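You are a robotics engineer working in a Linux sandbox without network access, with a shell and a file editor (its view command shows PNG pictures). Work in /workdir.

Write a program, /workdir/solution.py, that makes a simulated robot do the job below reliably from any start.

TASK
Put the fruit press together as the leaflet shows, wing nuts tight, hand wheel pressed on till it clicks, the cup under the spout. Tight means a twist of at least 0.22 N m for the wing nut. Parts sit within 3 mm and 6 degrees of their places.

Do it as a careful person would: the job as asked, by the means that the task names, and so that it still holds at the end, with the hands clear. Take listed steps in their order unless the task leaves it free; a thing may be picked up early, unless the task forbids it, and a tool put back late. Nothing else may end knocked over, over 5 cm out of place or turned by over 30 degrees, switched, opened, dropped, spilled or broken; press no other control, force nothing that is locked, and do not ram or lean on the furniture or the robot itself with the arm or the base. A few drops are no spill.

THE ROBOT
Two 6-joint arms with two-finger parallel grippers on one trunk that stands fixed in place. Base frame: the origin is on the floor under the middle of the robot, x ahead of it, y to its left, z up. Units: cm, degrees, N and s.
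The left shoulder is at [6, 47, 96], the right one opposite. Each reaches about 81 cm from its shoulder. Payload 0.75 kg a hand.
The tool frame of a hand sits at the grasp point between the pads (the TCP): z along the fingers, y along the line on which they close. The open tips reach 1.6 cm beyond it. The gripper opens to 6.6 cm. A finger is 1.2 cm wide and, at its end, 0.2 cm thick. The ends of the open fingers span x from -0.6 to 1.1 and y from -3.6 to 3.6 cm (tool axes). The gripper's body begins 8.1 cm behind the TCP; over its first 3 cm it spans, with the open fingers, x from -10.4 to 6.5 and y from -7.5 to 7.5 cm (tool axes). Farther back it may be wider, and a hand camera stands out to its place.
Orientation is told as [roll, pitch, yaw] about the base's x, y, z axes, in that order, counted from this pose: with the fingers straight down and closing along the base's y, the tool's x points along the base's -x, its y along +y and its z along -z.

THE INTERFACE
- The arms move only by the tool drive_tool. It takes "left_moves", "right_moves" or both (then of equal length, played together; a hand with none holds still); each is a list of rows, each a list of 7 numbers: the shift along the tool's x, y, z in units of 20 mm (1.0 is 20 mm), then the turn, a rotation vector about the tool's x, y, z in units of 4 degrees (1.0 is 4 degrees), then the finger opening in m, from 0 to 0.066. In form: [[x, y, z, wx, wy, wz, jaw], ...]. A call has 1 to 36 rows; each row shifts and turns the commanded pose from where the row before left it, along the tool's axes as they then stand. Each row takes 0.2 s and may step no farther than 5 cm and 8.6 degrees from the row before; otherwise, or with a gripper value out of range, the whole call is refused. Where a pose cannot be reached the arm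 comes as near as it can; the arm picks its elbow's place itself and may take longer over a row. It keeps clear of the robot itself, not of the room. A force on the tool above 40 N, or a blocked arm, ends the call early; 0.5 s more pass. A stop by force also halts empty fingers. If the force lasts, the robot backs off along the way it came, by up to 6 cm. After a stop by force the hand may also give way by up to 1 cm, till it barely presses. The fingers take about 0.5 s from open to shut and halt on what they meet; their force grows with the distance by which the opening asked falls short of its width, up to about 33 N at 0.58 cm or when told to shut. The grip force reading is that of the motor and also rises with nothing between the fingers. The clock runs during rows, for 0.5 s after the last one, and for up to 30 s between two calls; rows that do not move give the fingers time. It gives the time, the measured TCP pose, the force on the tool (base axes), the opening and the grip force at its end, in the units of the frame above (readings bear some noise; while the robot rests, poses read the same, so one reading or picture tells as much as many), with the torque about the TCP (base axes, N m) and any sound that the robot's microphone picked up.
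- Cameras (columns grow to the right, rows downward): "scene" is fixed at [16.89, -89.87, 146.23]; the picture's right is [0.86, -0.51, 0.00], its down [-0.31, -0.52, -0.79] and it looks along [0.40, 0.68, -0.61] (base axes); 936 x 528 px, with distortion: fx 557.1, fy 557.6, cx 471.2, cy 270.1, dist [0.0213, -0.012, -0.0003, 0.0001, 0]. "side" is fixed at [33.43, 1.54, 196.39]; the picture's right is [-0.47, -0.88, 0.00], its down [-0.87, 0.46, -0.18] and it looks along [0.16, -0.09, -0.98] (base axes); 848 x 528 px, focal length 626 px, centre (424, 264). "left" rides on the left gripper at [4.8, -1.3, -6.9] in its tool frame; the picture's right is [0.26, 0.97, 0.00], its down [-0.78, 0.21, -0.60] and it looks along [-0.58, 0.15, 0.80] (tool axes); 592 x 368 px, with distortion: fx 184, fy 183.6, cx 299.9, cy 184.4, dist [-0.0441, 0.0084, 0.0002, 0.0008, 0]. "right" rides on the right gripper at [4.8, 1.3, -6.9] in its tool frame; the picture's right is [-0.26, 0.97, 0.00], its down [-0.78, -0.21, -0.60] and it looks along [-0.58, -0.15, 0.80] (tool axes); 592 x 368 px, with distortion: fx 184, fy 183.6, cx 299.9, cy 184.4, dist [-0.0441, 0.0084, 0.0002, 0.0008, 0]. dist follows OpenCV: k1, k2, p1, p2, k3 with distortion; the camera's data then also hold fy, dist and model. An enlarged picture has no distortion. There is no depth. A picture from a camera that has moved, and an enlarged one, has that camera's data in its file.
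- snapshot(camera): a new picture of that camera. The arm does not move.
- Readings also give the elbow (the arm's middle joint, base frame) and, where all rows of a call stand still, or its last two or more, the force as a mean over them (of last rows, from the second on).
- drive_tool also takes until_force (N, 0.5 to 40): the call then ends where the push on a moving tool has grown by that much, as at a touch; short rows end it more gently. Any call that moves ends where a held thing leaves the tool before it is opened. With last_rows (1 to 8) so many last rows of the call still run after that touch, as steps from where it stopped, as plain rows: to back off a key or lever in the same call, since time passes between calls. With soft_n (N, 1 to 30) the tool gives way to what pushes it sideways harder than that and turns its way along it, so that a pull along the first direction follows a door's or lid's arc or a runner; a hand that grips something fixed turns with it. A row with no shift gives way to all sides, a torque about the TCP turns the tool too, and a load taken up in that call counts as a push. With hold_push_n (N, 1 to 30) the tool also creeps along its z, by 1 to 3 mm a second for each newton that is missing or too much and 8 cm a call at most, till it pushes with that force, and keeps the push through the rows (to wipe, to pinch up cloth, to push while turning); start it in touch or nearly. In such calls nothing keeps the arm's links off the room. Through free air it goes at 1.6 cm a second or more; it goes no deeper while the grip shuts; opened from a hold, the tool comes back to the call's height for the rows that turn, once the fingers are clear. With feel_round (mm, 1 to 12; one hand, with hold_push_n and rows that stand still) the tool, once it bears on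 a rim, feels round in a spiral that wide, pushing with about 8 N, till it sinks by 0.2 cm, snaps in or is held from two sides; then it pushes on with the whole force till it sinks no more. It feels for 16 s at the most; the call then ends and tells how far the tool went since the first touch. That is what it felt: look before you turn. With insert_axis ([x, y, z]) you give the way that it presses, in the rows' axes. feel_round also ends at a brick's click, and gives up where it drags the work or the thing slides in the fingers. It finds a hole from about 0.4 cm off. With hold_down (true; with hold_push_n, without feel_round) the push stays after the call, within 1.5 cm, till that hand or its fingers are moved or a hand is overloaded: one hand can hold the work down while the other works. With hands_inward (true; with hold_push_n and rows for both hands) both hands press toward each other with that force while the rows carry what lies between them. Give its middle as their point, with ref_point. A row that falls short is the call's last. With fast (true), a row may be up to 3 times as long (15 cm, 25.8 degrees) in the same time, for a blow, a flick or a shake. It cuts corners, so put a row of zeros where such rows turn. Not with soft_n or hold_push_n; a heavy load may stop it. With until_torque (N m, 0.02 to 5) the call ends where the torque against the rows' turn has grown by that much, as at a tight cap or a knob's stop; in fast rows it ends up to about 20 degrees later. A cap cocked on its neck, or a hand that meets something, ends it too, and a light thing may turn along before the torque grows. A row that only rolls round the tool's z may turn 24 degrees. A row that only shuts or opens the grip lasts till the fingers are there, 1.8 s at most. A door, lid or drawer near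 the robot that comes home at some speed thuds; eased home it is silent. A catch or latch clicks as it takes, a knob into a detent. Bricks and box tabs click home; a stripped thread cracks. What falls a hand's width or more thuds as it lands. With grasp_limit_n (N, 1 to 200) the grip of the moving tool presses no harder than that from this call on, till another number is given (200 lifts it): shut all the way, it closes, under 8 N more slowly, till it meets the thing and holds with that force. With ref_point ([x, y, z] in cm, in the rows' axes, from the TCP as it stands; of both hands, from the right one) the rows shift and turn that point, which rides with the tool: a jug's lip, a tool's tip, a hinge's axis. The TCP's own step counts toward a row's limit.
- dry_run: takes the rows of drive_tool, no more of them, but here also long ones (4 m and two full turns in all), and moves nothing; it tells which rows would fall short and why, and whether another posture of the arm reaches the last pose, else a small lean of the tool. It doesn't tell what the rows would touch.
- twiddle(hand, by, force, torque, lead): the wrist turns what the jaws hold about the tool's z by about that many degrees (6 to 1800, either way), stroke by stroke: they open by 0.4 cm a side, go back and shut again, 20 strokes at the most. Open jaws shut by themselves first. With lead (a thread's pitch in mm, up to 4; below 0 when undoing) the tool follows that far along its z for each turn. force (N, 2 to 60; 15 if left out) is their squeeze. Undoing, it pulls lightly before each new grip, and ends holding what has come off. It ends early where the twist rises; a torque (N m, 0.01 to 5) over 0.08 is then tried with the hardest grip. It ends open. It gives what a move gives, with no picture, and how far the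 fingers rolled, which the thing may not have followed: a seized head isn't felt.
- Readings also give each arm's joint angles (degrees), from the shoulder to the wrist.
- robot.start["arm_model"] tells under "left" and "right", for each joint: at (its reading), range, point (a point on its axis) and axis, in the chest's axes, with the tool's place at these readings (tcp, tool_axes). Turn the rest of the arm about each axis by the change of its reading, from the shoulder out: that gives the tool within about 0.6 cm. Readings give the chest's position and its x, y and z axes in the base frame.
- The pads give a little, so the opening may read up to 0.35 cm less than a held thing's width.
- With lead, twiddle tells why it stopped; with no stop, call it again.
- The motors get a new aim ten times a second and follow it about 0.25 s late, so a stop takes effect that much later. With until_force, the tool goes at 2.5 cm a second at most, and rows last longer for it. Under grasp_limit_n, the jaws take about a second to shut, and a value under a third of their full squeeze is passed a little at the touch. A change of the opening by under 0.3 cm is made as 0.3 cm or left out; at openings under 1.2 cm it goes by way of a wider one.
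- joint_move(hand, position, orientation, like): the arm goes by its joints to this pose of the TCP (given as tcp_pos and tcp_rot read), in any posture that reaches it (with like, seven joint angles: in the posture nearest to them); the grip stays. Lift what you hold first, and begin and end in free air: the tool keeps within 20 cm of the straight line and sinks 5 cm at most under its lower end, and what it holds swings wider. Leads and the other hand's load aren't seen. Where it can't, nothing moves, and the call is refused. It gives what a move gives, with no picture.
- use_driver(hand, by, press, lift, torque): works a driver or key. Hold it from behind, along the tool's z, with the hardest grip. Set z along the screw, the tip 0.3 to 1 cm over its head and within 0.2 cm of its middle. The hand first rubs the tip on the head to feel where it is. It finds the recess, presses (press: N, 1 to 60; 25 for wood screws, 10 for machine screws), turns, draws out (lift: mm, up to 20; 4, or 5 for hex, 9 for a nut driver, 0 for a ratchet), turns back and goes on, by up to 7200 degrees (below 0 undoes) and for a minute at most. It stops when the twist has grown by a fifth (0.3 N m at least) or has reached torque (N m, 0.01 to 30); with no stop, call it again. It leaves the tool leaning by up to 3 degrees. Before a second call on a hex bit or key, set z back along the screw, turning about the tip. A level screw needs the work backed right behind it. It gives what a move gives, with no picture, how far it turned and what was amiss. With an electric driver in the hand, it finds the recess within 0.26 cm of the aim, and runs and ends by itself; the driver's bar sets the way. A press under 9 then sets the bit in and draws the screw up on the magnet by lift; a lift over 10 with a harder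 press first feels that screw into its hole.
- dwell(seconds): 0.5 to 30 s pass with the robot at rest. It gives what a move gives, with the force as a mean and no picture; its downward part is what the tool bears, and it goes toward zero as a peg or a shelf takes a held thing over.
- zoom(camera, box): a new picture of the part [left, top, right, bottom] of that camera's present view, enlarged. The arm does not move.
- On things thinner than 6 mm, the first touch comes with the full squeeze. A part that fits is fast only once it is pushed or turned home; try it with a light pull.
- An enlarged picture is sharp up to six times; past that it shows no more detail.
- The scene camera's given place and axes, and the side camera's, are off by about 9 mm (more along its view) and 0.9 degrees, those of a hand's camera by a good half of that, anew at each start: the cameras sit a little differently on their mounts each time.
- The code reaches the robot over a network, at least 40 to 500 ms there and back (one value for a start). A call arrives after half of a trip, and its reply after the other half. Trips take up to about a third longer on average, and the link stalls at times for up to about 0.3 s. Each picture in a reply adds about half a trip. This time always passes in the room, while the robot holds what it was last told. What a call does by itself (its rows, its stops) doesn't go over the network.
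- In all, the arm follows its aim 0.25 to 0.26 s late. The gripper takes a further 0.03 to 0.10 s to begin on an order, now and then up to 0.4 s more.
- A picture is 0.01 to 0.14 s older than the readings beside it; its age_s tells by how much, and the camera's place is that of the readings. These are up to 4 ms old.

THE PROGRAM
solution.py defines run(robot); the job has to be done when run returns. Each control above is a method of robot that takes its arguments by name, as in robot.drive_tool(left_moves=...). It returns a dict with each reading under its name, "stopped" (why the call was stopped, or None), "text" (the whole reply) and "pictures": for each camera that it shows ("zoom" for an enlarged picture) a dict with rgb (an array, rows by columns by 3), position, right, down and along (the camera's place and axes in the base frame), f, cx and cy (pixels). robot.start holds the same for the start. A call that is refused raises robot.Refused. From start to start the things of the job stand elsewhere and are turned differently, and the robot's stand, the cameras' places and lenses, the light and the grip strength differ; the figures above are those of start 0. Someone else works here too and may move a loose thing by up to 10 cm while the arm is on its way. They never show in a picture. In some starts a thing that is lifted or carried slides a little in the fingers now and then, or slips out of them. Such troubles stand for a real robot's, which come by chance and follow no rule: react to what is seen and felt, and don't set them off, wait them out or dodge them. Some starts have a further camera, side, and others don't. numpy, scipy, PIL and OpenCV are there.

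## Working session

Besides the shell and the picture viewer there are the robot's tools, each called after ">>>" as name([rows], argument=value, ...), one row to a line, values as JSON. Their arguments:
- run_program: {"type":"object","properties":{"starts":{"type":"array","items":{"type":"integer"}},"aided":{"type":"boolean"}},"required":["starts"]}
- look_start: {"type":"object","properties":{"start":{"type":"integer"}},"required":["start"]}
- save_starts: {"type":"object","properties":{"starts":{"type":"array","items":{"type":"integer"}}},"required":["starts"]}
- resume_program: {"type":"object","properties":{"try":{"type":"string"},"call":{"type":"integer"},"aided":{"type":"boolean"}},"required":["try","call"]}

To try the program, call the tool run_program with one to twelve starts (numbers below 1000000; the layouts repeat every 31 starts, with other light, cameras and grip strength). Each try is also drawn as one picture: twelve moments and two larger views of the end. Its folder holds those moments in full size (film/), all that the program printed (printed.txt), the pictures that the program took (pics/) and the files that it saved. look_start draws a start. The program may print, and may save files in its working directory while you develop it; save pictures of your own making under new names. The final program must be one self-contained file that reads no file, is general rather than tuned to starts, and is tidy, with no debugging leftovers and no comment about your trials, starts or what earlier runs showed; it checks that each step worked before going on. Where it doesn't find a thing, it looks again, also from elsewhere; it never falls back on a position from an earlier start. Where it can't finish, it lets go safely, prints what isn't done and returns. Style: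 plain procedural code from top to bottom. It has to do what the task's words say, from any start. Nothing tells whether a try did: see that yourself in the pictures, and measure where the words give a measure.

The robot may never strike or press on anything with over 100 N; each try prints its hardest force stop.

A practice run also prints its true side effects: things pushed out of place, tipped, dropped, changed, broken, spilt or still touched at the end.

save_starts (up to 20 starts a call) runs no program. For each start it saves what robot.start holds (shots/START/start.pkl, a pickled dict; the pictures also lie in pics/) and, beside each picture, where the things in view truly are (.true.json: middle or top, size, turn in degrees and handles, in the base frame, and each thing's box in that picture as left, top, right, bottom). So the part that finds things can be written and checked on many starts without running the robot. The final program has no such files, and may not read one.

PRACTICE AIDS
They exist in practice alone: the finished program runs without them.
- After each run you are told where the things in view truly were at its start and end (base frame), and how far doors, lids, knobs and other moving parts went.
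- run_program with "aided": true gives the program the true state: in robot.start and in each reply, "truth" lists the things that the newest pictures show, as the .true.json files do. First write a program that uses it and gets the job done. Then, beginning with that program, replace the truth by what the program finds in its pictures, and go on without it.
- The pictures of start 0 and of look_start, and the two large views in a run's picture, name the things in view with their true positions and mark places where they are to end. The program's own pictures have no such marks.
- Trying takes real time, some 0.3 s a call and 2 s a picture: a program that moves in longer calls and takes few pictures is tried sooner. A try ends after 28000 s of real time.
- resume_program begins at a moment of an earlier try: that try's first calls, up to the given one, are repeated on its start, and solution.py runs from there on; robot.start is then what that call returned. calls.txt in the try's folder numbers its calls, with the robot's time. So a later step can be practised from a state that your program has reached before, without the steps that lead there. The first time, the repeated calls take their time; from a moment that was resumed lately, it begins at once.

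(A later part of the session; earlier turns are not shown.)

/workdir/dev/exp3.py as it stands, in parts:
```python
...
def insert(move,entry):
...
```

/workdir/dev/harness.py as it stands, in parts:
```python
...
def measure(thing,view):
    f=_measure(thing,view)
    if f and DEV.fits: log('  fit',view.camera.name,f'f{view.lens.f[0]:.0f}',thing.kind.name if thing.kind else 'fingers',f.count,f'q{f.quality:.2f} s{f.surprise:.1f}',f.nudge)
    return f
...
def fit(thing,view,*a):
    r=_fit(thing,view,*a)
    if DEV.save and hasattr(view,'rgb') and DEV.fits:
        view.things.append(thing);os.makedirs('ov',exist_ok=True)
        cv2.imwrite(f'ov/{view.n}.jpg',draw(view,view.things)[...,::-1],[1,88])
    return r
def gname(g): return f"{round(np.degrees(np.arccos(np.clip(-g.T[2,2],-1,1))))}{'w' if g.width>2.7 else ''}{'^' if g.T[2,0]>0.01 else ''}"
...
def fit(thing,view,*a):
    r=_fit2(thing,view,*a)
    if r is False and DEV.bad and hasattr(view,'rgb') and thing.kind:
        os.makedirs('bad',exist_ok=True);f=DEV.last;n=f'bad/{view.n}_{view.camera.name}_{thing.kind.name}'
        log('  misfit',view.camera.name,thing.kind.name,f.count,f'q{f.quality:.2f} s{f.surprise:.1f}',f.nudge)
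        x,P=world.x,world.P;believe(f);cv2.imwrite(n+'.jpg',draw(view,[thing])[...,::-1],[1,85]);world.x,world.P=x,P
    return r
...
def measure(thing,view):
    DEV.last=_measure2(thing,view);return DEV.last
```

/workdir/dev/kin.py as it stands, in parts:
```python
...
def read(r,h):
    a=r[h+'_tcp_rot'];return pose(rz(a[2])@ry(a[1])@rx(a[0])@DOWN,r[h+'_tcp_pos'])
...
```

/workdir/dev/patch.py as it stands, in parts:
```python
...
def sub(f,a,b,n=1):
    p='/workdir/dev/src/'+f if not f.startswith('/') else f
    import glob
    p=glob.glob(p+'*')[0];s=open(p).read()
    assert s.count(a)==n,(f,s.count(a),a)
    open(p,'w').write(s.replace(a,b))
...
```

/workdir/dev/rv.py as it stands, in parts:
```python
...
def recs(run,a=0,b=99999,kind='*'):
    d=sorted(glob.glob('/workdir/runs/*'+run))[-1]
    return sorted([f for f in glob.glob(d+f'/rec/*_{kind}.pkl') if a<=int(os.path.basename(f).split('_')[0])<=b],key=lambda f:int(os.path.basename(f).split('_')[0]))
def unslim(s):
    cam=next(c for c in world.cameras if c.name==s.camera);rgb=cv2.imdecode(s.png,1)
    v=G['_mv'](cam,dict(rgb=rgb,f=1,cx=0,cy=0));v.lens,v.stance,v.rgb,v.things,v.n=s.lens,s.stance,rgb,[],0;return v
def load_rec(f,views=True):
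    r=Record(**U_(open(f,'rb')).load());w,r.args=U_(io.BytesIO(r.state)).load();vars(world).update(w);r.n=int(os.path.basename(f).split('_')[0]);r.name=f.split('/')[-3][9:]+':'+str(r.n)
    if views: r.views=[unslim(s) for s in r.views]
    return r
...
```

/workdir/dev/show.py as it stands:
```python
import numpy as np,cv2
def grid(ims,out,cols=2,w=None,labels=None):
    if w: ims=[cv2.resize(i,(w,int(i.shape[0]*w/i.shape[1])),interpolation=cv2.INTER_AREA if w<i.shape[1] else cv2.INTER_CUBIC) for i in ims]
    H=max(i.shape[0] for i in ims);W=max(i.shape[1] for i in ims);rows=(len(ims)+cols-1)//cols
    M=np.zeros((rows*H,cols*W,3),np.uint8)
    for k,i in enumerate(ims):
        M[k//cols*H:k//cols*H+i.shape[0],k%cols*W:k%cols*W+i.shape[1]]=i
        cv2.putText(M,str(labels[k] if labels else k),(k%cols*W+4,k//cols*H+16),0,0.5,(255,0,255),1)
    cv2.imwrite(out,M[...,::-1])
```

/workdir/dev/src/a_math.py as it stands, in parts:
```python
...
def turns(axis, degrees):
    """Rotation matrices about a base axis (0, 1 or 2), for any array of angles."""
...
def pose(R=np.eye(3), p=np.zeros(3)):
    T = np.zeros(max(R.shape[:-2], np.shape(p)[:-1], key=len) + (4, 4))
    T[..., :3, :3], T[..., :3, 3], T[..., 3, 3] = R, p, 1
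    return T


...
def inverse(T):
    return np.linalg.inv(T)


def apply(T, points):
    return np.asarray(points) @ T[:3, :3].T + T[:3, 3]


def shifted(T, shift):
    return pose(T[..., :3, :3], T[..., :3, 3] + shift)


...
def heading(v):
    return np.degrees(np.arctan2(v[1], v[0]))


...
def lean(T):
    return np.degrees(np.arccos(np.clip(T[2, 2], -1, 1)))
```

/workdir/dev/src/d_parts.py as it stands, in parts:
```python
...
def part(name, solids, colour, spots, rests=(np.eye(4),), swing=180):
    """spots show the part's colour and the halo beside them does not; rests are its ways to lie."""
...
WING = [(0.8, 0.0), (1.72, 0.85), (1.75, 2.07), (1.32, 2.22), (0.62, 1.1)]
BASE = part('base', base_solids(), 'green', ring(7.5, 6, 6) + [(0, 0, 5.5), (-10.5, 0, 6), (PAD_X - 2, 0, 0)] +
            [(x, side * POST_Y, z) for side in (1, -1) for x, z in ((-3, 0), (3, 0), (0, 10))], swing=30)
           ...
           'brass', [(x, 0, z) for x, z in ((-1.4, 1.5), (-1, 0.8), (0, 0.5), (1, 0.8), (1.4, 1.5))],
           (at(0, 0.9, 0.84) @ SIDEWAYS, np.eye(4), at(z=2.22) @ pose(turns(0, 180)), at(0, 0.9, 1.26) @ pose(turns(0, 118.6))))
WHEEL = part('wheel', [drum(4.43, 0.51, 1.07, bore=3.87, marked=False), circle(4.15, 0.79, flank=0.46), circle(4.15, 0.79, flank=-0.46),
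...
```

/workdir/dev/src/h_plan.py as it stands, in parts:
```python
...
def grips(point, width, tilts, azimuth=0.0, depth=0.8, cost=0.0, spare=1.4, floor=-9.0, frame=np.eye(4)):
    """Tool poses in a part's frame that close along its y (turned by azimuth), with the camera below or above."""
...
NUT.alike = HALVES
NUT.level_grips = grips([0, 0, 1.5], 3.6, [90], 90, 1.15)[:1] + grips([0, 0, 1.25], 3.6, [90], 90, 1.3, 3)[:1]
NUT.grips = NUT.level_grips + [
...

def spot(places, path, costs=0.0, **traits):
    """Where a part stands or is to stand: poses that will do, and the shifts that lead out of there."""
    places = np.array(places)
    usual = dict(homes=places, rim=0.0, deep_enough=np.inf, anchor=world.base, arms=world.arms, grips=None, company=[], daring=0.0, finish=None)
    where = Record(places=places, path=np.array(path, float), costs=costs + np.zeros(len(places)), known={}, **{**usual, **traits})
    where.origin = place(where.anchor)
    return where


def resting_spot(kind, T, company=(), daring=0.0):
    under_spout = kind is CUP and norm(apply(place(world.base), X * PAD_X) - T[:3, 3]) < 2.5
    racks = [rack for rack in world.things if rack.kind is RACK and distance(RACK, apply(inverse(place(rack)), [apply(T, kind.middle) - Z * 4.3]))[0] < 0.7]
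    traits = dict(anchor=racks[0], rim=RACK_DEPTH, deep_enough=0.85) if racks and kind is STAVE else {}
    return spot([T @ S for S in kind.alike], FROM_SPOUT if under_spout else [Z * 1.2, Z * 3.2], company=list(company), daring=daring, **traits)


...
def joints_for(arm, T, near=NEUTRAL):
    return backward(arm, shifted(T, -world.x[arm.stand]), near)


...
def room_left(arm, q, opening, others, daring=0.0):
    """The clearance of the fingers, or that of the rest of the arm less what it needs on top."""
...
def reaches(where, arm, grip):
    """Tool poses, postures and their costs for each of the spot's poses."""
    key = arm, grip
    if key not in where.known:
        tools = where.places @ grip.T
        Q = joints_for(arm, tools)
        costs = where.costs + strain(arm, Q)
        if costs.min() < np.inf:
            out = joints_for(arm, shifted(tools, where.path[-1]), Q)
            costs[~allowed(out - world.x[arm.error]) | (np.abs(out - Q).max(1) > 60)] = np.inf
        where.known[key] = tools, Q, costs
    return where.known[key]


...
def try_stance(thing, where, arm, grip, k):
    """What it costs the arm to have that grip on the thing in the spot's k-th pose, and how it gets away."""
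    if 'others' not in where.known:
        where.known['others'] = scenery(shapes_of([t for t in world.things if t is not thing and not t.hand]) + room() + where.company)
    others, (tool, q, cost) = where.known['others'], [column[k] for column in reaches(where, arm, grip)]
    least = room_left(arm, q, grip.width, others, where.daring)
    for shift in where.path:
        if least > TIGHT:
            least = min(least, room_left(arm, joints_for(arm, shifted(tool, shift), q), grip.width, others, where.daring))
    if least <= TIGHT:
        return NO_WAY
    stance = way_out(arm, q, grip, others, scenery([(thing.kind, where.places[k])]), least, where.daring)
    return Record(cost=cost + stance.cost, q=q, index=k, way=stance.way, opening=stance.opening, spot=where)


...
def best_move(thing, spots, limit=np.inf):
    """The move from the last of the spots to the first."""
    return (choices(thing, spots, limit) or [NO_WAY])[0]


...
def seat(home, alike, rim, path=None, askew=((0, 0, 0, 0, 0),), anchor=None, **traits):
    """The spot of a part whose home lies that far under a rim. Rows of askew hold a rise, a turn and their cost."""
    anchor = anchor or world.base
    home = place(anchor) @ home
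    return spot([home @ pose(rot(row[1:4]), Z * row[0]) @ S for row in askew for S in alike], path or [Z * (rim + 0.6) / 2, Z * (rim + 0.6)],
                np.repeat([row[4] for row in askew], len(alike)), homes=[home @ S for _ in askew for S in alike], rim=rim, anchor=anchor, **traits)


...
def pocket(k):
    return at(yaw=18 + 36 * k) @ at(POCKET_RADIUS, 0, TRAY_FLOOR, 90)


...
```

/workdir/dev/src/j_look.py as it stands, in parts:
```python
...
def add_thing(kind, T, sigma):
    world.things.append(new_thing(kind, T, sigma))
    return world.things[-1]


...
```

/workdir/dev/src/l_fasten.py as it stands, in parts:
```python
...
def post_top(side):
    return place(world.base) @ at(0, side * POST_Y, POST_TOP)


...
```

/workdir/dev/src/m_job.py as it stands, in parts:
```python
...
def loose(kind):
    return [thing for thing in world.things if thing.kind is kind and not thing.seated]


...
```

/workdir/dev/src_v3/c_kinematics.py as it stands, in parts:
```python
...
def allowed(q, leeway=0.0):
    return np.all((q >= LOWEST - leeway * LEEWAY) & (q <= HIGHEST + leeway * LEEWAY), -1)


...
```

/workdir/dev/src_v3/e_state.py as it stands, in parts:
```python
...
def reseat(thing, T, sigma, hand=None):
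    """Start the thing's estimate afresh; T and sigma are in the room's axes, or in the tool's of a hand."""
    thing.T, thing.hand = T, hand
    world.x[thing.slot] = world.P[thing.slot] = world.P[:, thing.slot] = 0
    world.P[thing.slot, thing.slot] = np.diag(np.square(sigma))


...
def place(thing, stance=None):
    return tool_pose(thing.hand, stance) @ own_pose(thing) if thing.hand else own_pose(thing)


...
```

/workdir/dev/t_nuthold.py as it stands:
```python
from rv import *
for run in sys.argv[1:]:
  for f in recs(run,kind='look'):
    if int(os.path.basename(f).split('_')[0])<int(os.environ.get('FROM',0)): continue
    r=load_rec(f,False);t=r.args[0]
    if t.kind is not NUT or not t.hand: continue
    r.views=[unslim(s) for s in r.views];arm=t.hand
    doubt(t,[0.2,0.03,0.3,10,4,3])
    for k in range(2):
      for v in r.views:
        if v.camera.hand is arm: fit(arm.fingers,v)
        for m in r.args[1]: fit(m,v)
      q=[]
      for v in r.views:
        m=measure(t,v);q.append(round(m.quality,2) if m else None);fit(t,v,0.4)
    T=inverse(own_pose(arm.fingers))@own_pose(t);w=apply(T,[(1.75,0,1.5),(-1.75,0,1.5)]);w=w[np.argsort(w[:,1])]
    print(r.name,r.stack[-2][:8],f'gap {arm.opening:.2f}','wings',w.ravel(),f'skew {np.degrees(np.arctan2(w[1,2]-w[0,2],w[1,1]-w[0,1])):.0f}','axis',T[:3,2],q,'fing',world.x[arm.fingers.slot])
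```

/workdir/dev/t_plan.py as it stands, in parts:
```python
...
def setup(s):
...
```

```bash
cd /workdir/dev; sed -i 's/    doubt(t,\[0.2,0.03,0.3,10,4,3\])/    reseat(t,own_pose(t),[0.2,0.06,0.3,12,4,3],arm)/' t_nuthold.py; sed -i "s/q.append(round(m.quality,2) if m else None)/q.append(float(round(m.quality,2)) if m else None)/; s/,'fing',world.x\[arm.fingers.slot\]//" t_nuthold.py; FROM=660 python t_nuthold.py 049_start63 049_start65 049_start74
```

```text
63:745 carry gap 3.47 wings [ 0.29 -1.73  1.04  0.26  1.77  1.09] skew 1 axis [-1.   -0.01  0.  ] [0.85]
63:750 deliver gap 3.47 wings [ 0.27 -1.72  1.18  0.26  1.78  1.06] skew -2 axis [-1. -0.  0.] [0.8]
63:754 take_aim gap 3.47 wings [ 0.34 -1.75  0.9   0.33  1.75  0.96] skew 1 axis [-1.   -0.   -0.01] [0.84, 0.85, 0.73]
63:970 carry gap 3.47 wings [ 0.37 -1.76  1.24  0.34  1.74  1.21] skew -1 axis [-1.   -0.01  0.02] [0.88]
63:974 deliver gap 3.47 wings [ 0.36 -1.77  1.23  0.32  1.73  1.29] skew 1 axis [-1.   -0.01  0.02] [0.8]
63:998 carry gap 3.42 wings [ 0.5  -1.76  1.11  0.52  1.74  1.07] skew -1 axis [-1.    0.01  0.01] [0.67]
63:1003 deliver gap 3.42 wings [ 0.51 -1.75  1.16  0.52  1.75  1.11] skew -1 axis [-1.    0.    0.02] [0.68]
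63:1007 take_aim gap 3.42 wings [ 0.49 -1.68  1.68  0.5   1.66  0.63] skew -17 axis [-1.    0.01  0.01] [0.83, 0.76, 0.62]
65:682 carry gap 3.48 wings [ 0.34 -1.75  1.32  0.35  1.75  1.21] skew -2 axis [-1.    0.    0.01] [0.85]
65:686 deliver gap 3.48 wings [ 0.35 -1.78  1.25  0.31  1.72  1.34] skew 1 axis [-1.   -0.01  0.01] [0.8]
65:710 carry gap 3.44 wings [ 0.33 -1.75  1.31  0.24  1.73  1.  ] skew -5 axis [-1.   -0.03 -0.02] [0.77]
65:715 deliver gap 3.44 wings [ 0.31 -1.67  1.58  0.3   1.72  0.69] skew -15 axis [-1.   -0.01 -0.02] [0.76]
65:719 take_aim gap 3.44 wings [ 0.34 -1.69  1.5   0.33  1.69  0.59] skew -15 axis [-1.   -0.01 -0.04] [0.71, 0.78, 0.79]
65:729 take_aim gap 1.29 wings [ 0.57 -1.71  1.25  0.55  1.78  0.9 ] skew -6 axis [-1.   -0.01 -0.03] [0.2, 0.57, 0.25]
65:734 take_aim gap 0.15 wings [ 0.72 -1.78  0.71  0.6   1.72  0.83] skew 2 axis [-0.99 -0.03 -0.13] [0.45]
65:849 carry gap 3.40 wings [ 0.39 -1.64  0.81  0.38  1.67  1.95] skew 19 axis [-1.   -0.01  0.01] [0.85]
65:959 carry gap 3.48 wings [ 0.34 -1.74  1.17  0.35  1.76  1.15] skew -0 axis [-0.76 -0.   -0.66] [0.8]
74:820 carry gap 3.48 wings [ 0.07 -1.75  1.45  0.06  1.75  1.48] skew 1 axis [-0.96 -0.01  0.28] [0.81]
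74:823 deliver gap 3.48 wings [ 0.05 -1.73  1.48  0.06  1.77  1.51] skew 0 axis [-0.96 -0.    0.28] [0.79]
74:890 carry gap 3.37 wings [-1.33 -1.42  1.19  0.82  1.34  1.11] skew -2 axis [-0.79  0.61  0.01] [0.86]
74:894 deliver gap 3.37 wings [-1.35 -1.41  1.2   0.82  1.34  1.12] skew -2 axis [-0.78  0.62  0.01] [0.83]
74:920 carry gap 3.48 wings [ 0.25 -1.69  0.68  0.26  1.71  1.5 ] skew 13 axis [-1.   -0.    0.02] [0.82]
74:925 deliver gap 3.48 wings [ 0.24 -1.68  0.69  0.26  1.71  1.57] skew 15 axis [-1.    0.    0.02] [0.8]
74:929 take_aim gap 3.48 wings [ 0.28 -1.72  0.62  0.28  1.69  1.41] skew 13 axis [-1.   -0.    0.01] [0.73, 0.82, 0.83]
```

```bash
cd /workdir/dev; cat > t_nutroll.py <<'E'
from rv import *
for run in sys.argv[1:]:
  for f in recs(run,kind='look'):
    if int(os.path.basename(f).split('_')[0])<int(os.environ.get('FROM',0)): continue
    r=load_rec(f,False);t=r.args[0]
    if t.kind is not NUT or t.hand or not r.result: continue
    r.views=[unslim(s) for s in r.views];world.x=r.after[0];T0=place(t);x,P=world.x.copy(),world.P.copy();out=[]
    if abs(lean(T0)-90)>8: continue
    flat=at(*T0[:3,3],heading(T0[:3,2])+90)@SIDEWAYS
    for roll in (-19,-10,0,10,19):
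      world.x,world.P=x.copy(),P.copy()
      reseat(t,flat@at(yaw=roll),[.15,.15,.05,2.5,2.5,3]);q=[]
      for v in r.views:
        fit(t,v,0.3);m=measure(t,v)
        if m: q.append(m.quality)
      out.append(f'{np.degrees(np.arcsin(place(t)[2,0])):.0f}:{np.mean(q):.2f}')
    print(r.name,r.stack[-2][:8],*out)
E
FROM=660 python t_nutroll.py 049_start63 049_start65 049_start74
```

```text
63:737 grasp -14:0.62 -5:0.79 1:0.76 9:0.78 16:0.70
63:740 grasp -17:0.66 -4:0.81 0:0.82 7:0.81 17:0.70
63:961 grasp -16:0.78 -6:0.83 0:0.82 6:0.77 15:0.72
63:965 grasp -19:0.74 -7:0.80 -0:0.85 5:0.78 14:0.74
63:989 grasp -20:0.51 -10:0.55 1:0.61 15:0.77 18:0.80
63:993 grasp -20:0.49 -10:0.58 0:0.62 17:0.84 18:0.87
65:672 grasp -17:0.69 -9:0.71 -0:0.73 7:0.70 15:0.58
65:676 grasp -14:0.74 -9:0.75 2:0.86 5:0.82 11:0.71
65:695 install -18:0.59 -8:0.65 0:0.68 14:0.76 18:0.84
65:702 grasp -16:0.56 -6:0.65 1:0.70 11:0.74 17:0.80
65:705 grasp -18:0.57 -6:0.67 3:0.77 12:0.82 17:0.82
65:840 grasp -18:0.78 -15:0.79 -1:0.64 10:0.62 19:0.51
65:843 grasp -18:0.77 -13:0.75 -3:0.66 10:0.59 19:0.57
74:811 grasp -15:0.62 -7:0.70 1:0.80 8:0.72 14:0.59
74:815 grasp -20:0.59 -7:0.75 1:0.81 6:0.76 14:0.65
74:831 install -19:0.46 -11:0.40 2:0.58 15:0.77 19:0.75
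74:837 grasp -16:0.55 -9:0.52 2:0.69 13:0.82 17:0.81
74:840 grasp -17:0.57 -6:0.62 2:0.72 13:0.84 18:0.89
74:859 grasp -19:0.85 -17:0.84 -0:0.62 10:0.62 18:0.53
74:862 grasp -19:0.89 -12:0.74 0:0.66 9:0.61 19:0.51
74:881 grasp -19:0.65 -6:0.75 -0:0.84 3:0.83 19:0.63
74:885 grasp -19:0.67 -4:0.79 0:0.85 2:0.86 17:0.63
74:903 install -20:0.81 -15:0.79 -7:0.73 4:0.62 19:0.53
74:911 grasp -20:0.88 -13:0.80 1:0.63 9:0.61 18:0.59
74:915 grasp -18:0.90 -15:0.85 -1:0.67 9:0.60 17:0.54
```

```bash
cd /workdir/dev; cat mock.py t_pock.py q.sh patch.py; cat t_plan.py | head -40
```

```text
# offline test of the whole job: ideal arms, stubbed vision, collision audit of every row
from t_plan import *
import dbg,traceback,importlib
G=vars(dbg);src={}
for f in ('l_fasten','m_job'): exec(compile(open(f'/workdir/dev/src/{f}.py').read(),f'/workdir/dev/src/{f}.py','exec'),G)
M=Record(width={},out=[],worst={},calls=0,pics=0,label='',rows=0)
def note(s): print(s,end=' ',flush=True)
class Fake:
    class Refused(Exception): pass
    def __init__(s): s.cmd={a.name:a.q+sag_and_friction(a,a.q)[0] for a in world.arms};s.q={a.name:a.q.copy() for a in world.arms};s.gap={'left':6.6,'right':6.6}
    def go(s,a,aim):
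        s.cmd[a.name]=aim;sag,fr=sag_and_friction(a,s.q[a.name]);s.q[a.name]=np.clip(s.q[a.name],aim-sag-fr,aim-sag+fr);M.rows+=1
        if AUDIT: audit(a,s.q[a.name],s.gap[a.name])
    def reply(s,text=''):
        M.calls+=1;r=dict(t=0,stopped=None,text=text)
        for a in world.arms:
            q=s.q[a.name];T=forward(a,q)
            r.update({a.name+'_joint angles':np.insert(q*a.mirror,2,0),a.name+'_tcp_pos':T[:3,3],a.name+'_tcp_rot':Rotation.from_matrix(T[:3,:3]@FINGERS_DOWN).as_euler('xyz',degrees=True),
                      a.name+'_finger_gap':s.gap[a.name],a.name+'_ft_torque':[0,0,M.twist()],a.name+'_ft_force':[0,0,0]})
        return r
    def drive_tool(s,**k):
        a=next(a for a in world.arms if a.name+'_moves' in k);rows=np.array(k[a.name+'_moves']);T=forward(a,s.cmd[a.name])
        if not 1<=len(rows)<=36 or norm(rows[:,:3]).max()*2>5 or norm(rows[:,3:6]).max()*4>8.6 or not np.isfinite(rows).all():
            note(f'REFUSED[{len(rows)} {norm(rows[:,:3]).max()*2:.1f} {norm(rows[:,3:6]).max()*4:.1f} {sys._getframe(3).f_code.co_name}/{sys._getframe(4).f_code.co_name}]');raise s.Refused
        for r in rows:
            T=T@pose(rot(r[3:6]*4),r[:3]*2);s.gap[a.name]=r[6]*100 if r[6]>0 else M.width[a.name]
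            s.go(a,backward(a,T,s.cmd[a.name]))
        return s.reply('snap')
    def joint_move(s,hand,position,orientation,like):
        a=next(a for a in world.arms if a.name==hand);s.go(a,np.delete(like,2)*a.mirror);return s.reply()
M.twist=lambda:0.0
AUDIT=True
def audit(a,q,gap_):
    if M.label in('tighten','press_home','start_thread') and M.rows%5: return
    sh=arm_shapes(a,q,gap_)[:5]
    o=other_arm(a);T=[t for t in world.things if t is not a.held and not (t is M.thing and M.label in ('grasp','carry','draw_out','deliver','tighten','let_go'))]
    O=shapes_of(T)+room()+arm_shapes(o,o.q,o.opening);names=[t.kind.name for t in T]+['table','wall','trunk']+['other']*7
    if a.held and M.label not in('let_go','thread_in','lower','grasp','draw_out','press_home','start_thread'): sh.append((a.held.kind,tool_at(a,q)@own_pose(a.held)))
    if clearance(sh,scenery(O),0.1)<-0.12:
        d,n=min((clearance([x],scenery([y]),1),(NAMES+['held'])[i]+'/'+names[j]) for i,x in enumerate(sh) for j,y in enumerate(O))
        f=sys._getframe(3);st=[]
        while f and len(st)<7: st.append(f.f_code.co_name);f=f.f_back
        key=M.thing.kind.name[:3]+':'+n+'@'+'<'.join([x for x in st if x not in('drive','follow','call','w')][:2])
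        M.worst[key]=min(M.worst.get(key,0),d)
def wrap_(name,before=None,after=None):
    f=G[name]
    def w(*a,**k):
        old,M.label=M.label,name
        if before: before(*a,**k)
        try: r=f(*a,**k)
        finally: M.label=old
        return after(r,*a,**k) if after else r
    G[name]=w
def bf(m): M.width[m.arm.name]=m.grip.width-0.15;M.thing=m.thing
wrap_('grasp',bf);wrap_('draw_out');wrap_('carry')
for n in('let_go','thread_in','lower','press_home','deliver'): wrap_(n)
def st(r,m,side,low):
    m.put.spot.homes=[post_top(side)@at(z=-PILOT,yaw=low+94)];m.put.way,m.put.opening=-4.5*tool_pose(m.arm)[:3,2],5.2;return True
_st=G['start_thread']
def start_thread(m,side,low):
    g=G['glide'];n=[0]
    def once(*a,**k):
        n[0]+=1
        if n[0]==1: g(*a,**k)
    G['glide']=once
    try: return _st(m,side,low)
    finally: G['glide']=g
G['start_thread']=start_thread;wrap_('start_thread')
def bt(arm,nut,side):
    n=[0];M.width[arm.name]=0.9;M.thing=nut;note(f'sw{np.ptp(swing_range(arm,side)):.0f}')
    def tw(): n[0]+=1;return 0.0 if n[0]<25 else 1.0
    M.twist=tw
def at_(r,*a): M.twist=lambda:0.0
wrap_('tighten',bt,at_)
def nm(r,kind,*a):
    m,last=r
    if not last or m.cost>10: note(f'{m.thing.kind.name[:3]}:{m.arm.name[0]}{gname(m.grip)}:{m.cost:.0f}'+'>'*(not last)+'!'*(kind is not m.thing.kind))
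    return r
wrap_('choose_move',after=nm)
def tv(c,p=None): M.pics+=1;return Record(camera=c)
G.update(widest_doubt=lambda m:X*(0.1 if os.environ.get('HELP') else 0.01),take_view=tv,fit=lambda t,v,l=0:True,measure=lambda t,v:None,survey=lambda:None,set_up=lambda r:None,print=lambda s:note('{'+s.replace('trying again: ','')+' '+M.thing.kind.name+'@'+'>'.join(f.name for f in traceback.extract_tb(sys.exc_info()[2]) if f.name not in('w','install','<lambda>','run'))+'}'))
if os.environ.get('QUICK'):
    def f_(m): pass
    def d_(m,last): M.thing=m.thing;reseat(m.thing,goal_of(m,home=True),STANDING)
    G.update(carry=d_,park=lambda a:0,inspect=lambda *a:0,tighten=lambda *a:0,check_table=lambda:0)
G['SETBACKS']=1 if os.environ.get('QUICK') else 2
def prepare(s):
    setup(s);world.robot=Fake();M.worst={};M.calls=M.pics=M.rows=0;M.thing=world.base
    for a in world.arms: a.aim=world.robot.cmd[a.name]
if __name__=='__main__':
  for s in map(int,sys.argv[1:]):
    prepare(s);t0=time.process_time();print(s,place(world.base)[:2,3],end=' ')
    try: G['run'](world.robot)
    except Exception: traceback.print_exc(limit=-4)
    print(f'| {M.calls} calls {M.rows} rows {M.pics} pics',round(time.process_time()-t0),'s',{k:round(float(v),1) for k,v in M.worst.items()} or '',flush=True)
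from t_plan import *
def nm(m):
    if m is NO_WAY: return '-'
    g=m.grip;y=g.T[:3,1];sk=wrap(heading(y),90)
    return f"{m.arm.name[0]}{gname(g)}{'/%.0f'%sk if abs(sk)>1 else ''}{'e%.1f'%g.cost if g.cost-abs(np.degrees(np.arccos(-g.T[2,2])))/45>0.9 else ''}:{m.cost:.0f}" + (f"a{m.put.spot.costs[m.put.index]:.0f}" if m.put.spot.costs[m.put.index] else '')
ALL=list(STAVE.grips);SQ=[g for g in ALL if abs(wrap(heading(g.T[:3,1]),90))<1]
for s in map(int,sys.argv[1:]):
    setup(s);world.things=[t for t in world.things if t.kind in (BASE,LEAFLET)];st=Record(kind=STAVE)
    print(s,place(world.base)[:2,3])
    for name,G_ in (('all',ALL),('sq ',SQ)):
        STAVE.grips=G_
        print('  ',name,*[f'{k}:'+nm(best_move(st,[pocket_seat(k)],25)) for k in (0,9,1,8,2,7)],flush=True)
#!/bin/bash
sed 's/{no arm can bring the \([a-z]*\)[^}]*}/NO-\1/g; s/\(NO-[a-z]* \)\1*/\1/g; s/{giving up[^}]*}//; s/| 0 calls 0 rows 0 pics//' "$@" | cut -c1-420
import sys
def sub(f,a,b,n=1):
    p='/workdir/dev/src/'+f if not f.startswith('/') else f
    import glob
    p=glob.glob(p+'*')[0];s=open(p).read()
    assert s.count(a)==n,(f,s.count(a),a)
    open(p,'w').write(s.replace(a,b))
def func(f,name,new):
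    import glob,re
    p=glob.glob('/workdir/dev/src/'+f+'*')[0];s=open(p).read()
    m=re.search(r'^def '+name+r'\(.*?(?=^\S|\Z)',s.replace('\n','\n'),re.S|re.M)
    i=s.index('def '+name+'(') if s.startswith('def '+name+'(') else s.index('\ndef '+name+'(')+1
    m=re.search(r'\n\n\n|\n*\Z',s[i:]);j=i+m.start()
    open(p,'w').write(s[:i]+new.strip('\n')+s[j:])
from dbg import *
L={**pickle.load(open('/workdir/dev/lay_a.pkl','rb')),**pickle.load(open('/workdir/dev/lay_b.pkl','rb'))}
K={k.name:k for k in (BASE,LEAFLET,RACK,STAVE,STRAINER,HOOP,SLEEVE,YOKE,NUT,WHEEL,CUP)}
def setup(s):
    set_up(Record(start=pickle.load(open(f'/workdir/shots/{s}/start.pkl','rb'))))
    B=[T for n,T in L[s] if n=='base'][0]
    for n,T in L[s]:
        if n=='leaflet': T=at(B[0,3]+21,B[1,3],74)
        if n=='base': T=at(*(np.round(B[:2,3]/5)*5),74)
        world.things.append(new_thing(K[n],T,STANDING))
        if n=='base': world.base=world.things[-1]
    for a in world.arms: a.q=PARK.copy()
def install(kind,seat_for):
    out=[];t0=time.process_time()
    for i in range(4):
        target=seat_for()
        try: m=next_move(loose(kind),target)
        except Setback: out.append('NONE');m=Record(thing=loose(kind)[0],arm=None);reseat(m.thing,target.homes[0],STANDING);break
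        out.append(f'{m.arm.name[0]}{gname(m.grip)}:{m.cost:.0f}');reseat(m.thing,goal_of(m,home=True),STANDING)
        if m.put.spot is target: break
    m.thing.seated=True;dt=time.process_time()-t0
    if len(out)>1 or out[0]=='NONE' or m.cost>10 or dt>15: print(kind.name[:3],'+'.join(out),f'({dt:.0f}s)'*(dt>15),end=' ',flush=True)
    return m
def tighten(arm,nut,side): print(f'sw{np.ptp(swing_range(arm,side)):.0f}' if arm else '',end=' ')
import dbg;dbg.install=install;dbg.tighten=tighten
if __name__=='__main__':
  for s in map(int,sys.argv[1:]):
    setup(s);t0=time.process_time();print(s,place(world.base)[:2,3],end=' ')
    for n,f in STEPS: f()
    print(round(time.process_time()-t0),'s',flush=True)
```

```bash
cd /workdir/dev; cp -r src src_v4; cat > p5.py <<'E'
from patch import *
sub('h_',"company=[], daring=0.0, finish=None)","company=[], daring=0.0, finish=None, swings=[])")
sub('h_','''        if costs.min() < np.inf:
            out = joints_for(arm, shifted(tools, where.path[-1]), Q)
            costs[~allowed(out - world.x[arm.error]) | (np.abs(out - Q).max(1) > 60)] = np.inf
''','''        for motion in [at(*where.path[-1]), *where.swings] if costs.min() < np.inf else []:
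            out = joints_for(arm, motion @ tools, Q)
            costs[~allowed(out - world.x[arm.error]) | (np.abs(out - Q).max(1) > 90)] = np.inf
''')
sub('h_','''    for shift in where.path:
        if least > TIGHT:
            least = min(least, room_left(arm, joints_for(arm, shifted(tool, shift), q), grip.width, others, where.daring))
''','''    for motion in [at(*shift) for shift in where.path] + where.swings:
        if least > TIGHT:
            least = min(least, room_left(arm, joints_for(arm, motion @ tool, q), grip.width, others, where.daring))
''')
sub('h_','''    """Where a part stands or is to stand: poses that will do, and the shifts that lead out of there."""''','''    """Where a part stands or is to stand: poses that will do, the shifts that lead out of there and any swings made there."""''')
E
python p5.py; cat > t_nutplan.py <<'E'
from t_plan import *
flat=inverse(NUT.rests[0])
def G_(tilts,skews): return [g for skew in skews for g in grips([0,-0.45,0.84],3.6,tilts,90+skew,0.96,abs(skew)/9,floor=0.2,frame=flat)]
def built():
    B=place(world.base)
    world.things=[t for t in world.things if t.kind in (BASE,LEAFLET,RACK,NUT,WHEEL,CUP)]
    for k,T in [(HOOP,at(z=HOOP_HOME)),(YOKE,at(z=YOKE_HOME,yaw=90))]+[(SLEEVE,at(0,s*POST_Y,COLUMN_TOP)) for s in(1,-1)]+[(STAVE,pocket(k)) for k in range(10)]:
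        add_thing(k,B@T,STANDING).seated=True
def nseat(side,gr,arc,arms=None):
    P=post_top(side)
    return seat(at(0,side*POST_Y,POST_TOP-PILOT),ROUND,PILOT,grips=gr,swings=[P@at(yaw=-a)@inverse(P) for a in np.linspace(0,arc,4)[1:]],arms=arms or world.arms)
if __name__=='__main__':
 T=[0,10,20,28,35,40,45,50];T=T+[-t for t in T[1:3]]
 sets={'lev':G_([0],[0]),'tilt':G_(T,[0]),'neg':G_([-t for t in T],[0]),'yaw':G_(T+[-t for t in T],[0,10,-10,20,-20])}
 for s in map(int,sys.argv[1:]):
    setup(s);built();out=[]
    for name in ('lev','tilt','neg','yaw'):
        o=''
        for n in loose(NUT):
            src=resting_spot(NUT,place(n))
            for side in (1,-1):
                m=best_move(n,[nseat(side,sets[name],60),src],16)
                o+=' -    ' if m is NO_WAY else f'{m.arm.name[0]}{gname(m.grip)[:3].strip("w^")}:{m.cost:.0f}'.ljust(6)+' '*0
            o+='/'
        out.append(name+' '+o)
    print(s,*out,flush=True)
E
(python t_nutplan.py $(seq 0 2 30) > /tmp/a.txt &) ; python t_nutplan.py $(seq 1 2 30) > /tmp/b.txt; sleep 15; sort -n /tmp/a.txt /tmp/b.txt
```

```text
0 lev  -     -    / -     -    / tilt l110:6 -    / -     -    / neg l110:6 -    / -     -    / yaw l110:6 -    / -     -    /
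1 lev  -    r90:6 /l90:5  -    / tilt  -    r90:6 /l90:5  -    / neg  -    r90:6 /l90:5  -    / yaw  -    r90:6 /l90:5  -    /
2 lev  -    r90:6 /l90:6 r90:6 / tilt  -    r80:5 /l90:6 r80:5 / neg  -    r80:5 /l90:6 r80:5 / yaw  -    r80:5 /l90:6 r80:5 /
3 lev l90:6  -    / -    r90:7 / tilt l90:6  -    / -    r100:6/ neg l90:6  -    / -    r100:6/ yaw l90:6  -    / -    r100:6/
4 lev  -    r90:6 / -    r90:7 / tilt r80:9 r90:6 /r80:13r80:6 / neg r80:9 r90:6 /r80:13r80:6 / yaw r80:9 r90:6 /r80:13r80:6 /
5 lev l90:6  -    /l90:6 r90:6 / tilt l90:6  -    /l90:6 r80:5 / neg l90:6  -    /l90:6 r80:5 / yaw l90:6 r71:11/l90:6 r80:5 /
6 lev  -    r90:7 / -     -    / tilt  -    r90:7 /l70:7  -    / neg  -    r90:7 /l70:7  -    / yaw  -    r90:7 /l70:7  -    /
7 lev  -     -    / -     -    / tilt l100:6 -    / -    r110:7/ neg l100:6 -    / -    r110:7/ yaw l100:6 -    / -    r110:7/
8 lev  -     -    / -    r90:6 / tilt l110:7 -    / -    r90:6 / neg l110:7 -    / -    r90:6 / yaw l110:7 -    / -    r90:6 /
9 lev  -    r90:7 /l90:7  -    / tilt  -    r80:6 /l80:6  -    / neg  -    r80:6 /l80:6  -    / yaw  -    r80:6 /l80:6  -    /
10 lev  -     -    / -     -    / tilt  -     -    / -    r62:7 / neg  -     -    / -     -    / yaw l51:9  -    / -    r62:7 /
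11 lev  -     -    / -     -    / tilt  -    r80:5 /l70:6  -    / neg  -    r80:5 /l70:6  -    / yaw  -    r80:5 /l70:6  -    /
12 lev  -     -    / -     -    / tilt l110:6 -    / -     -    / neg l110:6 -    / -     -    / yaw l110:6 -    / -    r110:9/
13 lev  -     -    / -     -    / tilt  -     -    / -     -    / neg  -     -    / -     -    / yaw  -     -    / -     -    /
14 lev l90:6  -    / -     -    / tilt l90:6  -    / -     -    / neg l90:6  -    / -     -    / yaw l90:6  -    / -     -    /
15 lev  -    r90:6 / -     -    / tilt  -    r80:5 / -     -    / neg  -    r80:5 / -     -    / yaw  -    r80:5 / -     -    /
16 lev  -    r90:6 / -     -    / tilt  -    r90:6 / -     -    / neg  -    r90:6 / -     -    / yaw  -    r90:6 / -     -    /
17 lev  -     -    /l90:5  -    / tilt  -    r80:6 /l90:5  -    / neg  -    r80:6 /l90:5  -    / yaw  -    r80:6 /l90:5  -    /
18 lev  -    r90:6 /l90:5  -    / tilt r80:14r90:6 /l90:5  -    / neg r80:14r90:6 /l90:5  -    / yaw r70:7 r90:6 /l90:5 r46:9 /
19 lev  -     -    / -     -    / tilt  -    r80:6 /l80:6  -    / neg  -    r80:6 /l80:6  -    / yaw  -    r80:6 /l80:6  -    /
20 lev l90:6 r90:7 / -     -    / tilt l90:6 r80:6 / -    r45:7 / neg l90:6 r80:6 / -    r70:8 / yaw l90:6 r80:6 /r80:10r45:7 /
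21 lev  -     -    / -    r90:7 / tilt  -     -    /r80:9 r80:6 / neg  -     -    /r80:9 r80:6 / yaw  -     -    /r80:8 r80:6 /
22 lev  -    r90:6 /l90:8  -    / tilt  -    r90:6 /l100:6 -    / neg  -    r90:6 /l100:6 -    / yaw  -    r90:6 /l100:6 -    /
23 lev  -     -    /l90:5  -    / tilt  -    r45:7 /l90:5  -    / neg  -    r70:8 /l90:5  -    / yaw  -    r45:7 /l90:5  -    /
24 lev  -    r90:5 /l90:6  -    / tilt  -    r90:5 /l90:6  -    / neg  -    r90:5 /l90:6  -    / yaw  -    r90:5 /l90:6  -    /
25 lev  -    r90:6 / -     -    / tilt  -    r90:6 /l110:6r80:6 / neg  -    r90:6 /l110:6r80:6 / yaw  -    r90:6 /l110:6r80:6 /
26 lev  -     -    / -     -    / tilt  -    r100:6/l110:6 -    / neg  -    r100:6/l110:6 -    / yaw  -    r100:6/l110:6 -    /
27 lev  -     -    / -     -    / tilt l110:7 -    /l55:7  -    / neg l110:7 -    / -     -    / yaw l110:7 -    /l55:7  -    /
29 lev  -    r90:6 /l90:5  -    / tilt r80:10r90:6 /l90:5  -    / neg r80:10r90:6 /l90:5  -    / yaw r80:10r90:6 /l90:5  -    /
```

```bash
cd /workdir/dev; cat > p6.py <<'E'
from patch import *
sub('d_',"""           (at(0, 0.9, 0.84) @ SIDEWAYS, np.eye(4), at(z=2.22) @ pose(turns(0, 180)), at(0, 0.9, 1.26) @ pose(turns(0, 118.6))))""",
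"""           (FLAT, FLAT @ at(yaw=20), FLAT @ at(yaw=-20), PRONE, np.eye(4), at(z=2.22) @ pose(turns(0, 180))))""")
sub('d_',"""BASE = part(""","""FLAT, PRONE = at(0, 0.9, 0.84) @ SIDEWAYS, at(0, 0.9, 1.26) @ pose(turns(0, 118.6))
BASE = part(""")
s=open('src/h_plan.py').read();i=s.index('NUT.level_grips = ');j=s.index('\n\n\ndef spot(')
s=s[:i]+'''LEANS = [sign * tilt for tilt in (0, 10, 20, 28, 35, 40, 45, 50) for sign in (1, -1)][1:]
NUT.square_grips = (grips([0, -0.5, 0.7], 3.6, LEANS, 90, 1.6, spare=1.2, floor=0.22, frame=inverse(FLAT)) +
                    grips([0, -0.35, 0.5], 3.6, LEANS, 90, 1.0, 1, 1.2, floor=0.2, frame=inverse(PRONE)) +
                    [g for roll in (8, -8) for g in grips([0, -0.55, 0.7], 3.6, LEANS[:9], 90, 1.6, 2, 1, 0.72, inverse(FLAT @ at(yaw=roll)))])
NUT.grips = NUT.square_grips + [
    g for skew in (10, -10, 20, -20, 30, -30, 40, -40) for g in grips([-0.4 * np.sign(skew) * (abs(skew) > 25), -0.15 if abs(skew) > 25 else -0.6, 0.84],
                                                                      3.6, LEANS, 90 + skew, 1.0, 1 + abs(skew) / 9, floor=0.22, frame=inverse(FLAT))]'''+s[j:]
open('src/h_plan.py','w').write(s)
E
python p6.py; python - <<'E'
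import sys;sys.path.insert(0,'/workdir/dev')
from t_plan import *
for g in NUT.square_grips[::2][:22]:
    T=FLAT@g.T;print(gname(g),apply(T,[(-.11,0,1.59),(.85,0,1.59)]).round(2).tolist())
E
```

```text
90w^ [[0.0, -0.01, 0.71], [-0.0, -0.97, 0.71]]
80w^ [[0.0, -0.02, 0.79], [-0.0, -0.96, 0.63]]
100w^ [[0.0, -0.02, 0.62], [-0.0, -0.96, 0.79]]
70w^ [[0.0, -0.04, 0.88], [-0.0, -0.95, 0.55]]
110w^ [[0.0, -0.04, 0.54], [-0.0, -0.94, 0.87]]
62w^ [[0.0, -0.07, 0.94], [-0.0, -0.92, 0.49]]
118w^ [[0.0, -0.06, 0.48], [-0.0, -0.91, 0.93]]
55w^ [[0.0, -0.1, 0.99], [-0.0, -0.89, 0.44]]
125w^ [[0.0, -0.09, 0.43], [-0.0, -0.88, 0.98]]
50w^ [[0.0, -0.13, 1.02], [-0.0, -0.87, 0.41]]
130w^ [[0.0, -0.12, 0.39], [-0.0, -0.85, 1.01]]
45w^ [[0.0, -0.16, 1.05], [-0.0, -0.84, 0.37]]
135w^ [[0.0, -0.15, 0.36], [-0.0, -0.83, 1.04]]
40w^ [[0.0, -0.19, 1.08], [-0.0, -0.81, 0.35]]
140w^ [[0.0, -0.18, 0.33], [-0.0, -0.79, 1.07]]
119w^ [[0.0, -0.27, 0.28], [-0.0, -1.11, 0.74]]
109w^ [[0.0, -0.11, 0.38], [-0.0, -1.02, 0.69]]
129w^ [[0.0, -0.37, 0.33], [-0.0, -1.12, 0.93]]
99w^ [[0.0, 0.04, 0.49], [-0.0, -0.91, 0.63]]
139w^ [[0.0, -0.47, 0.39], [-0.0, -1.11, 1.11]]
91w^ [[0.0, 0.14, 0.57], [-0.0, -0.82, 0.58]]
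147w^ [[0.0, -0.56, 0.44], [-0.0, -1.09, 1.24]]
```

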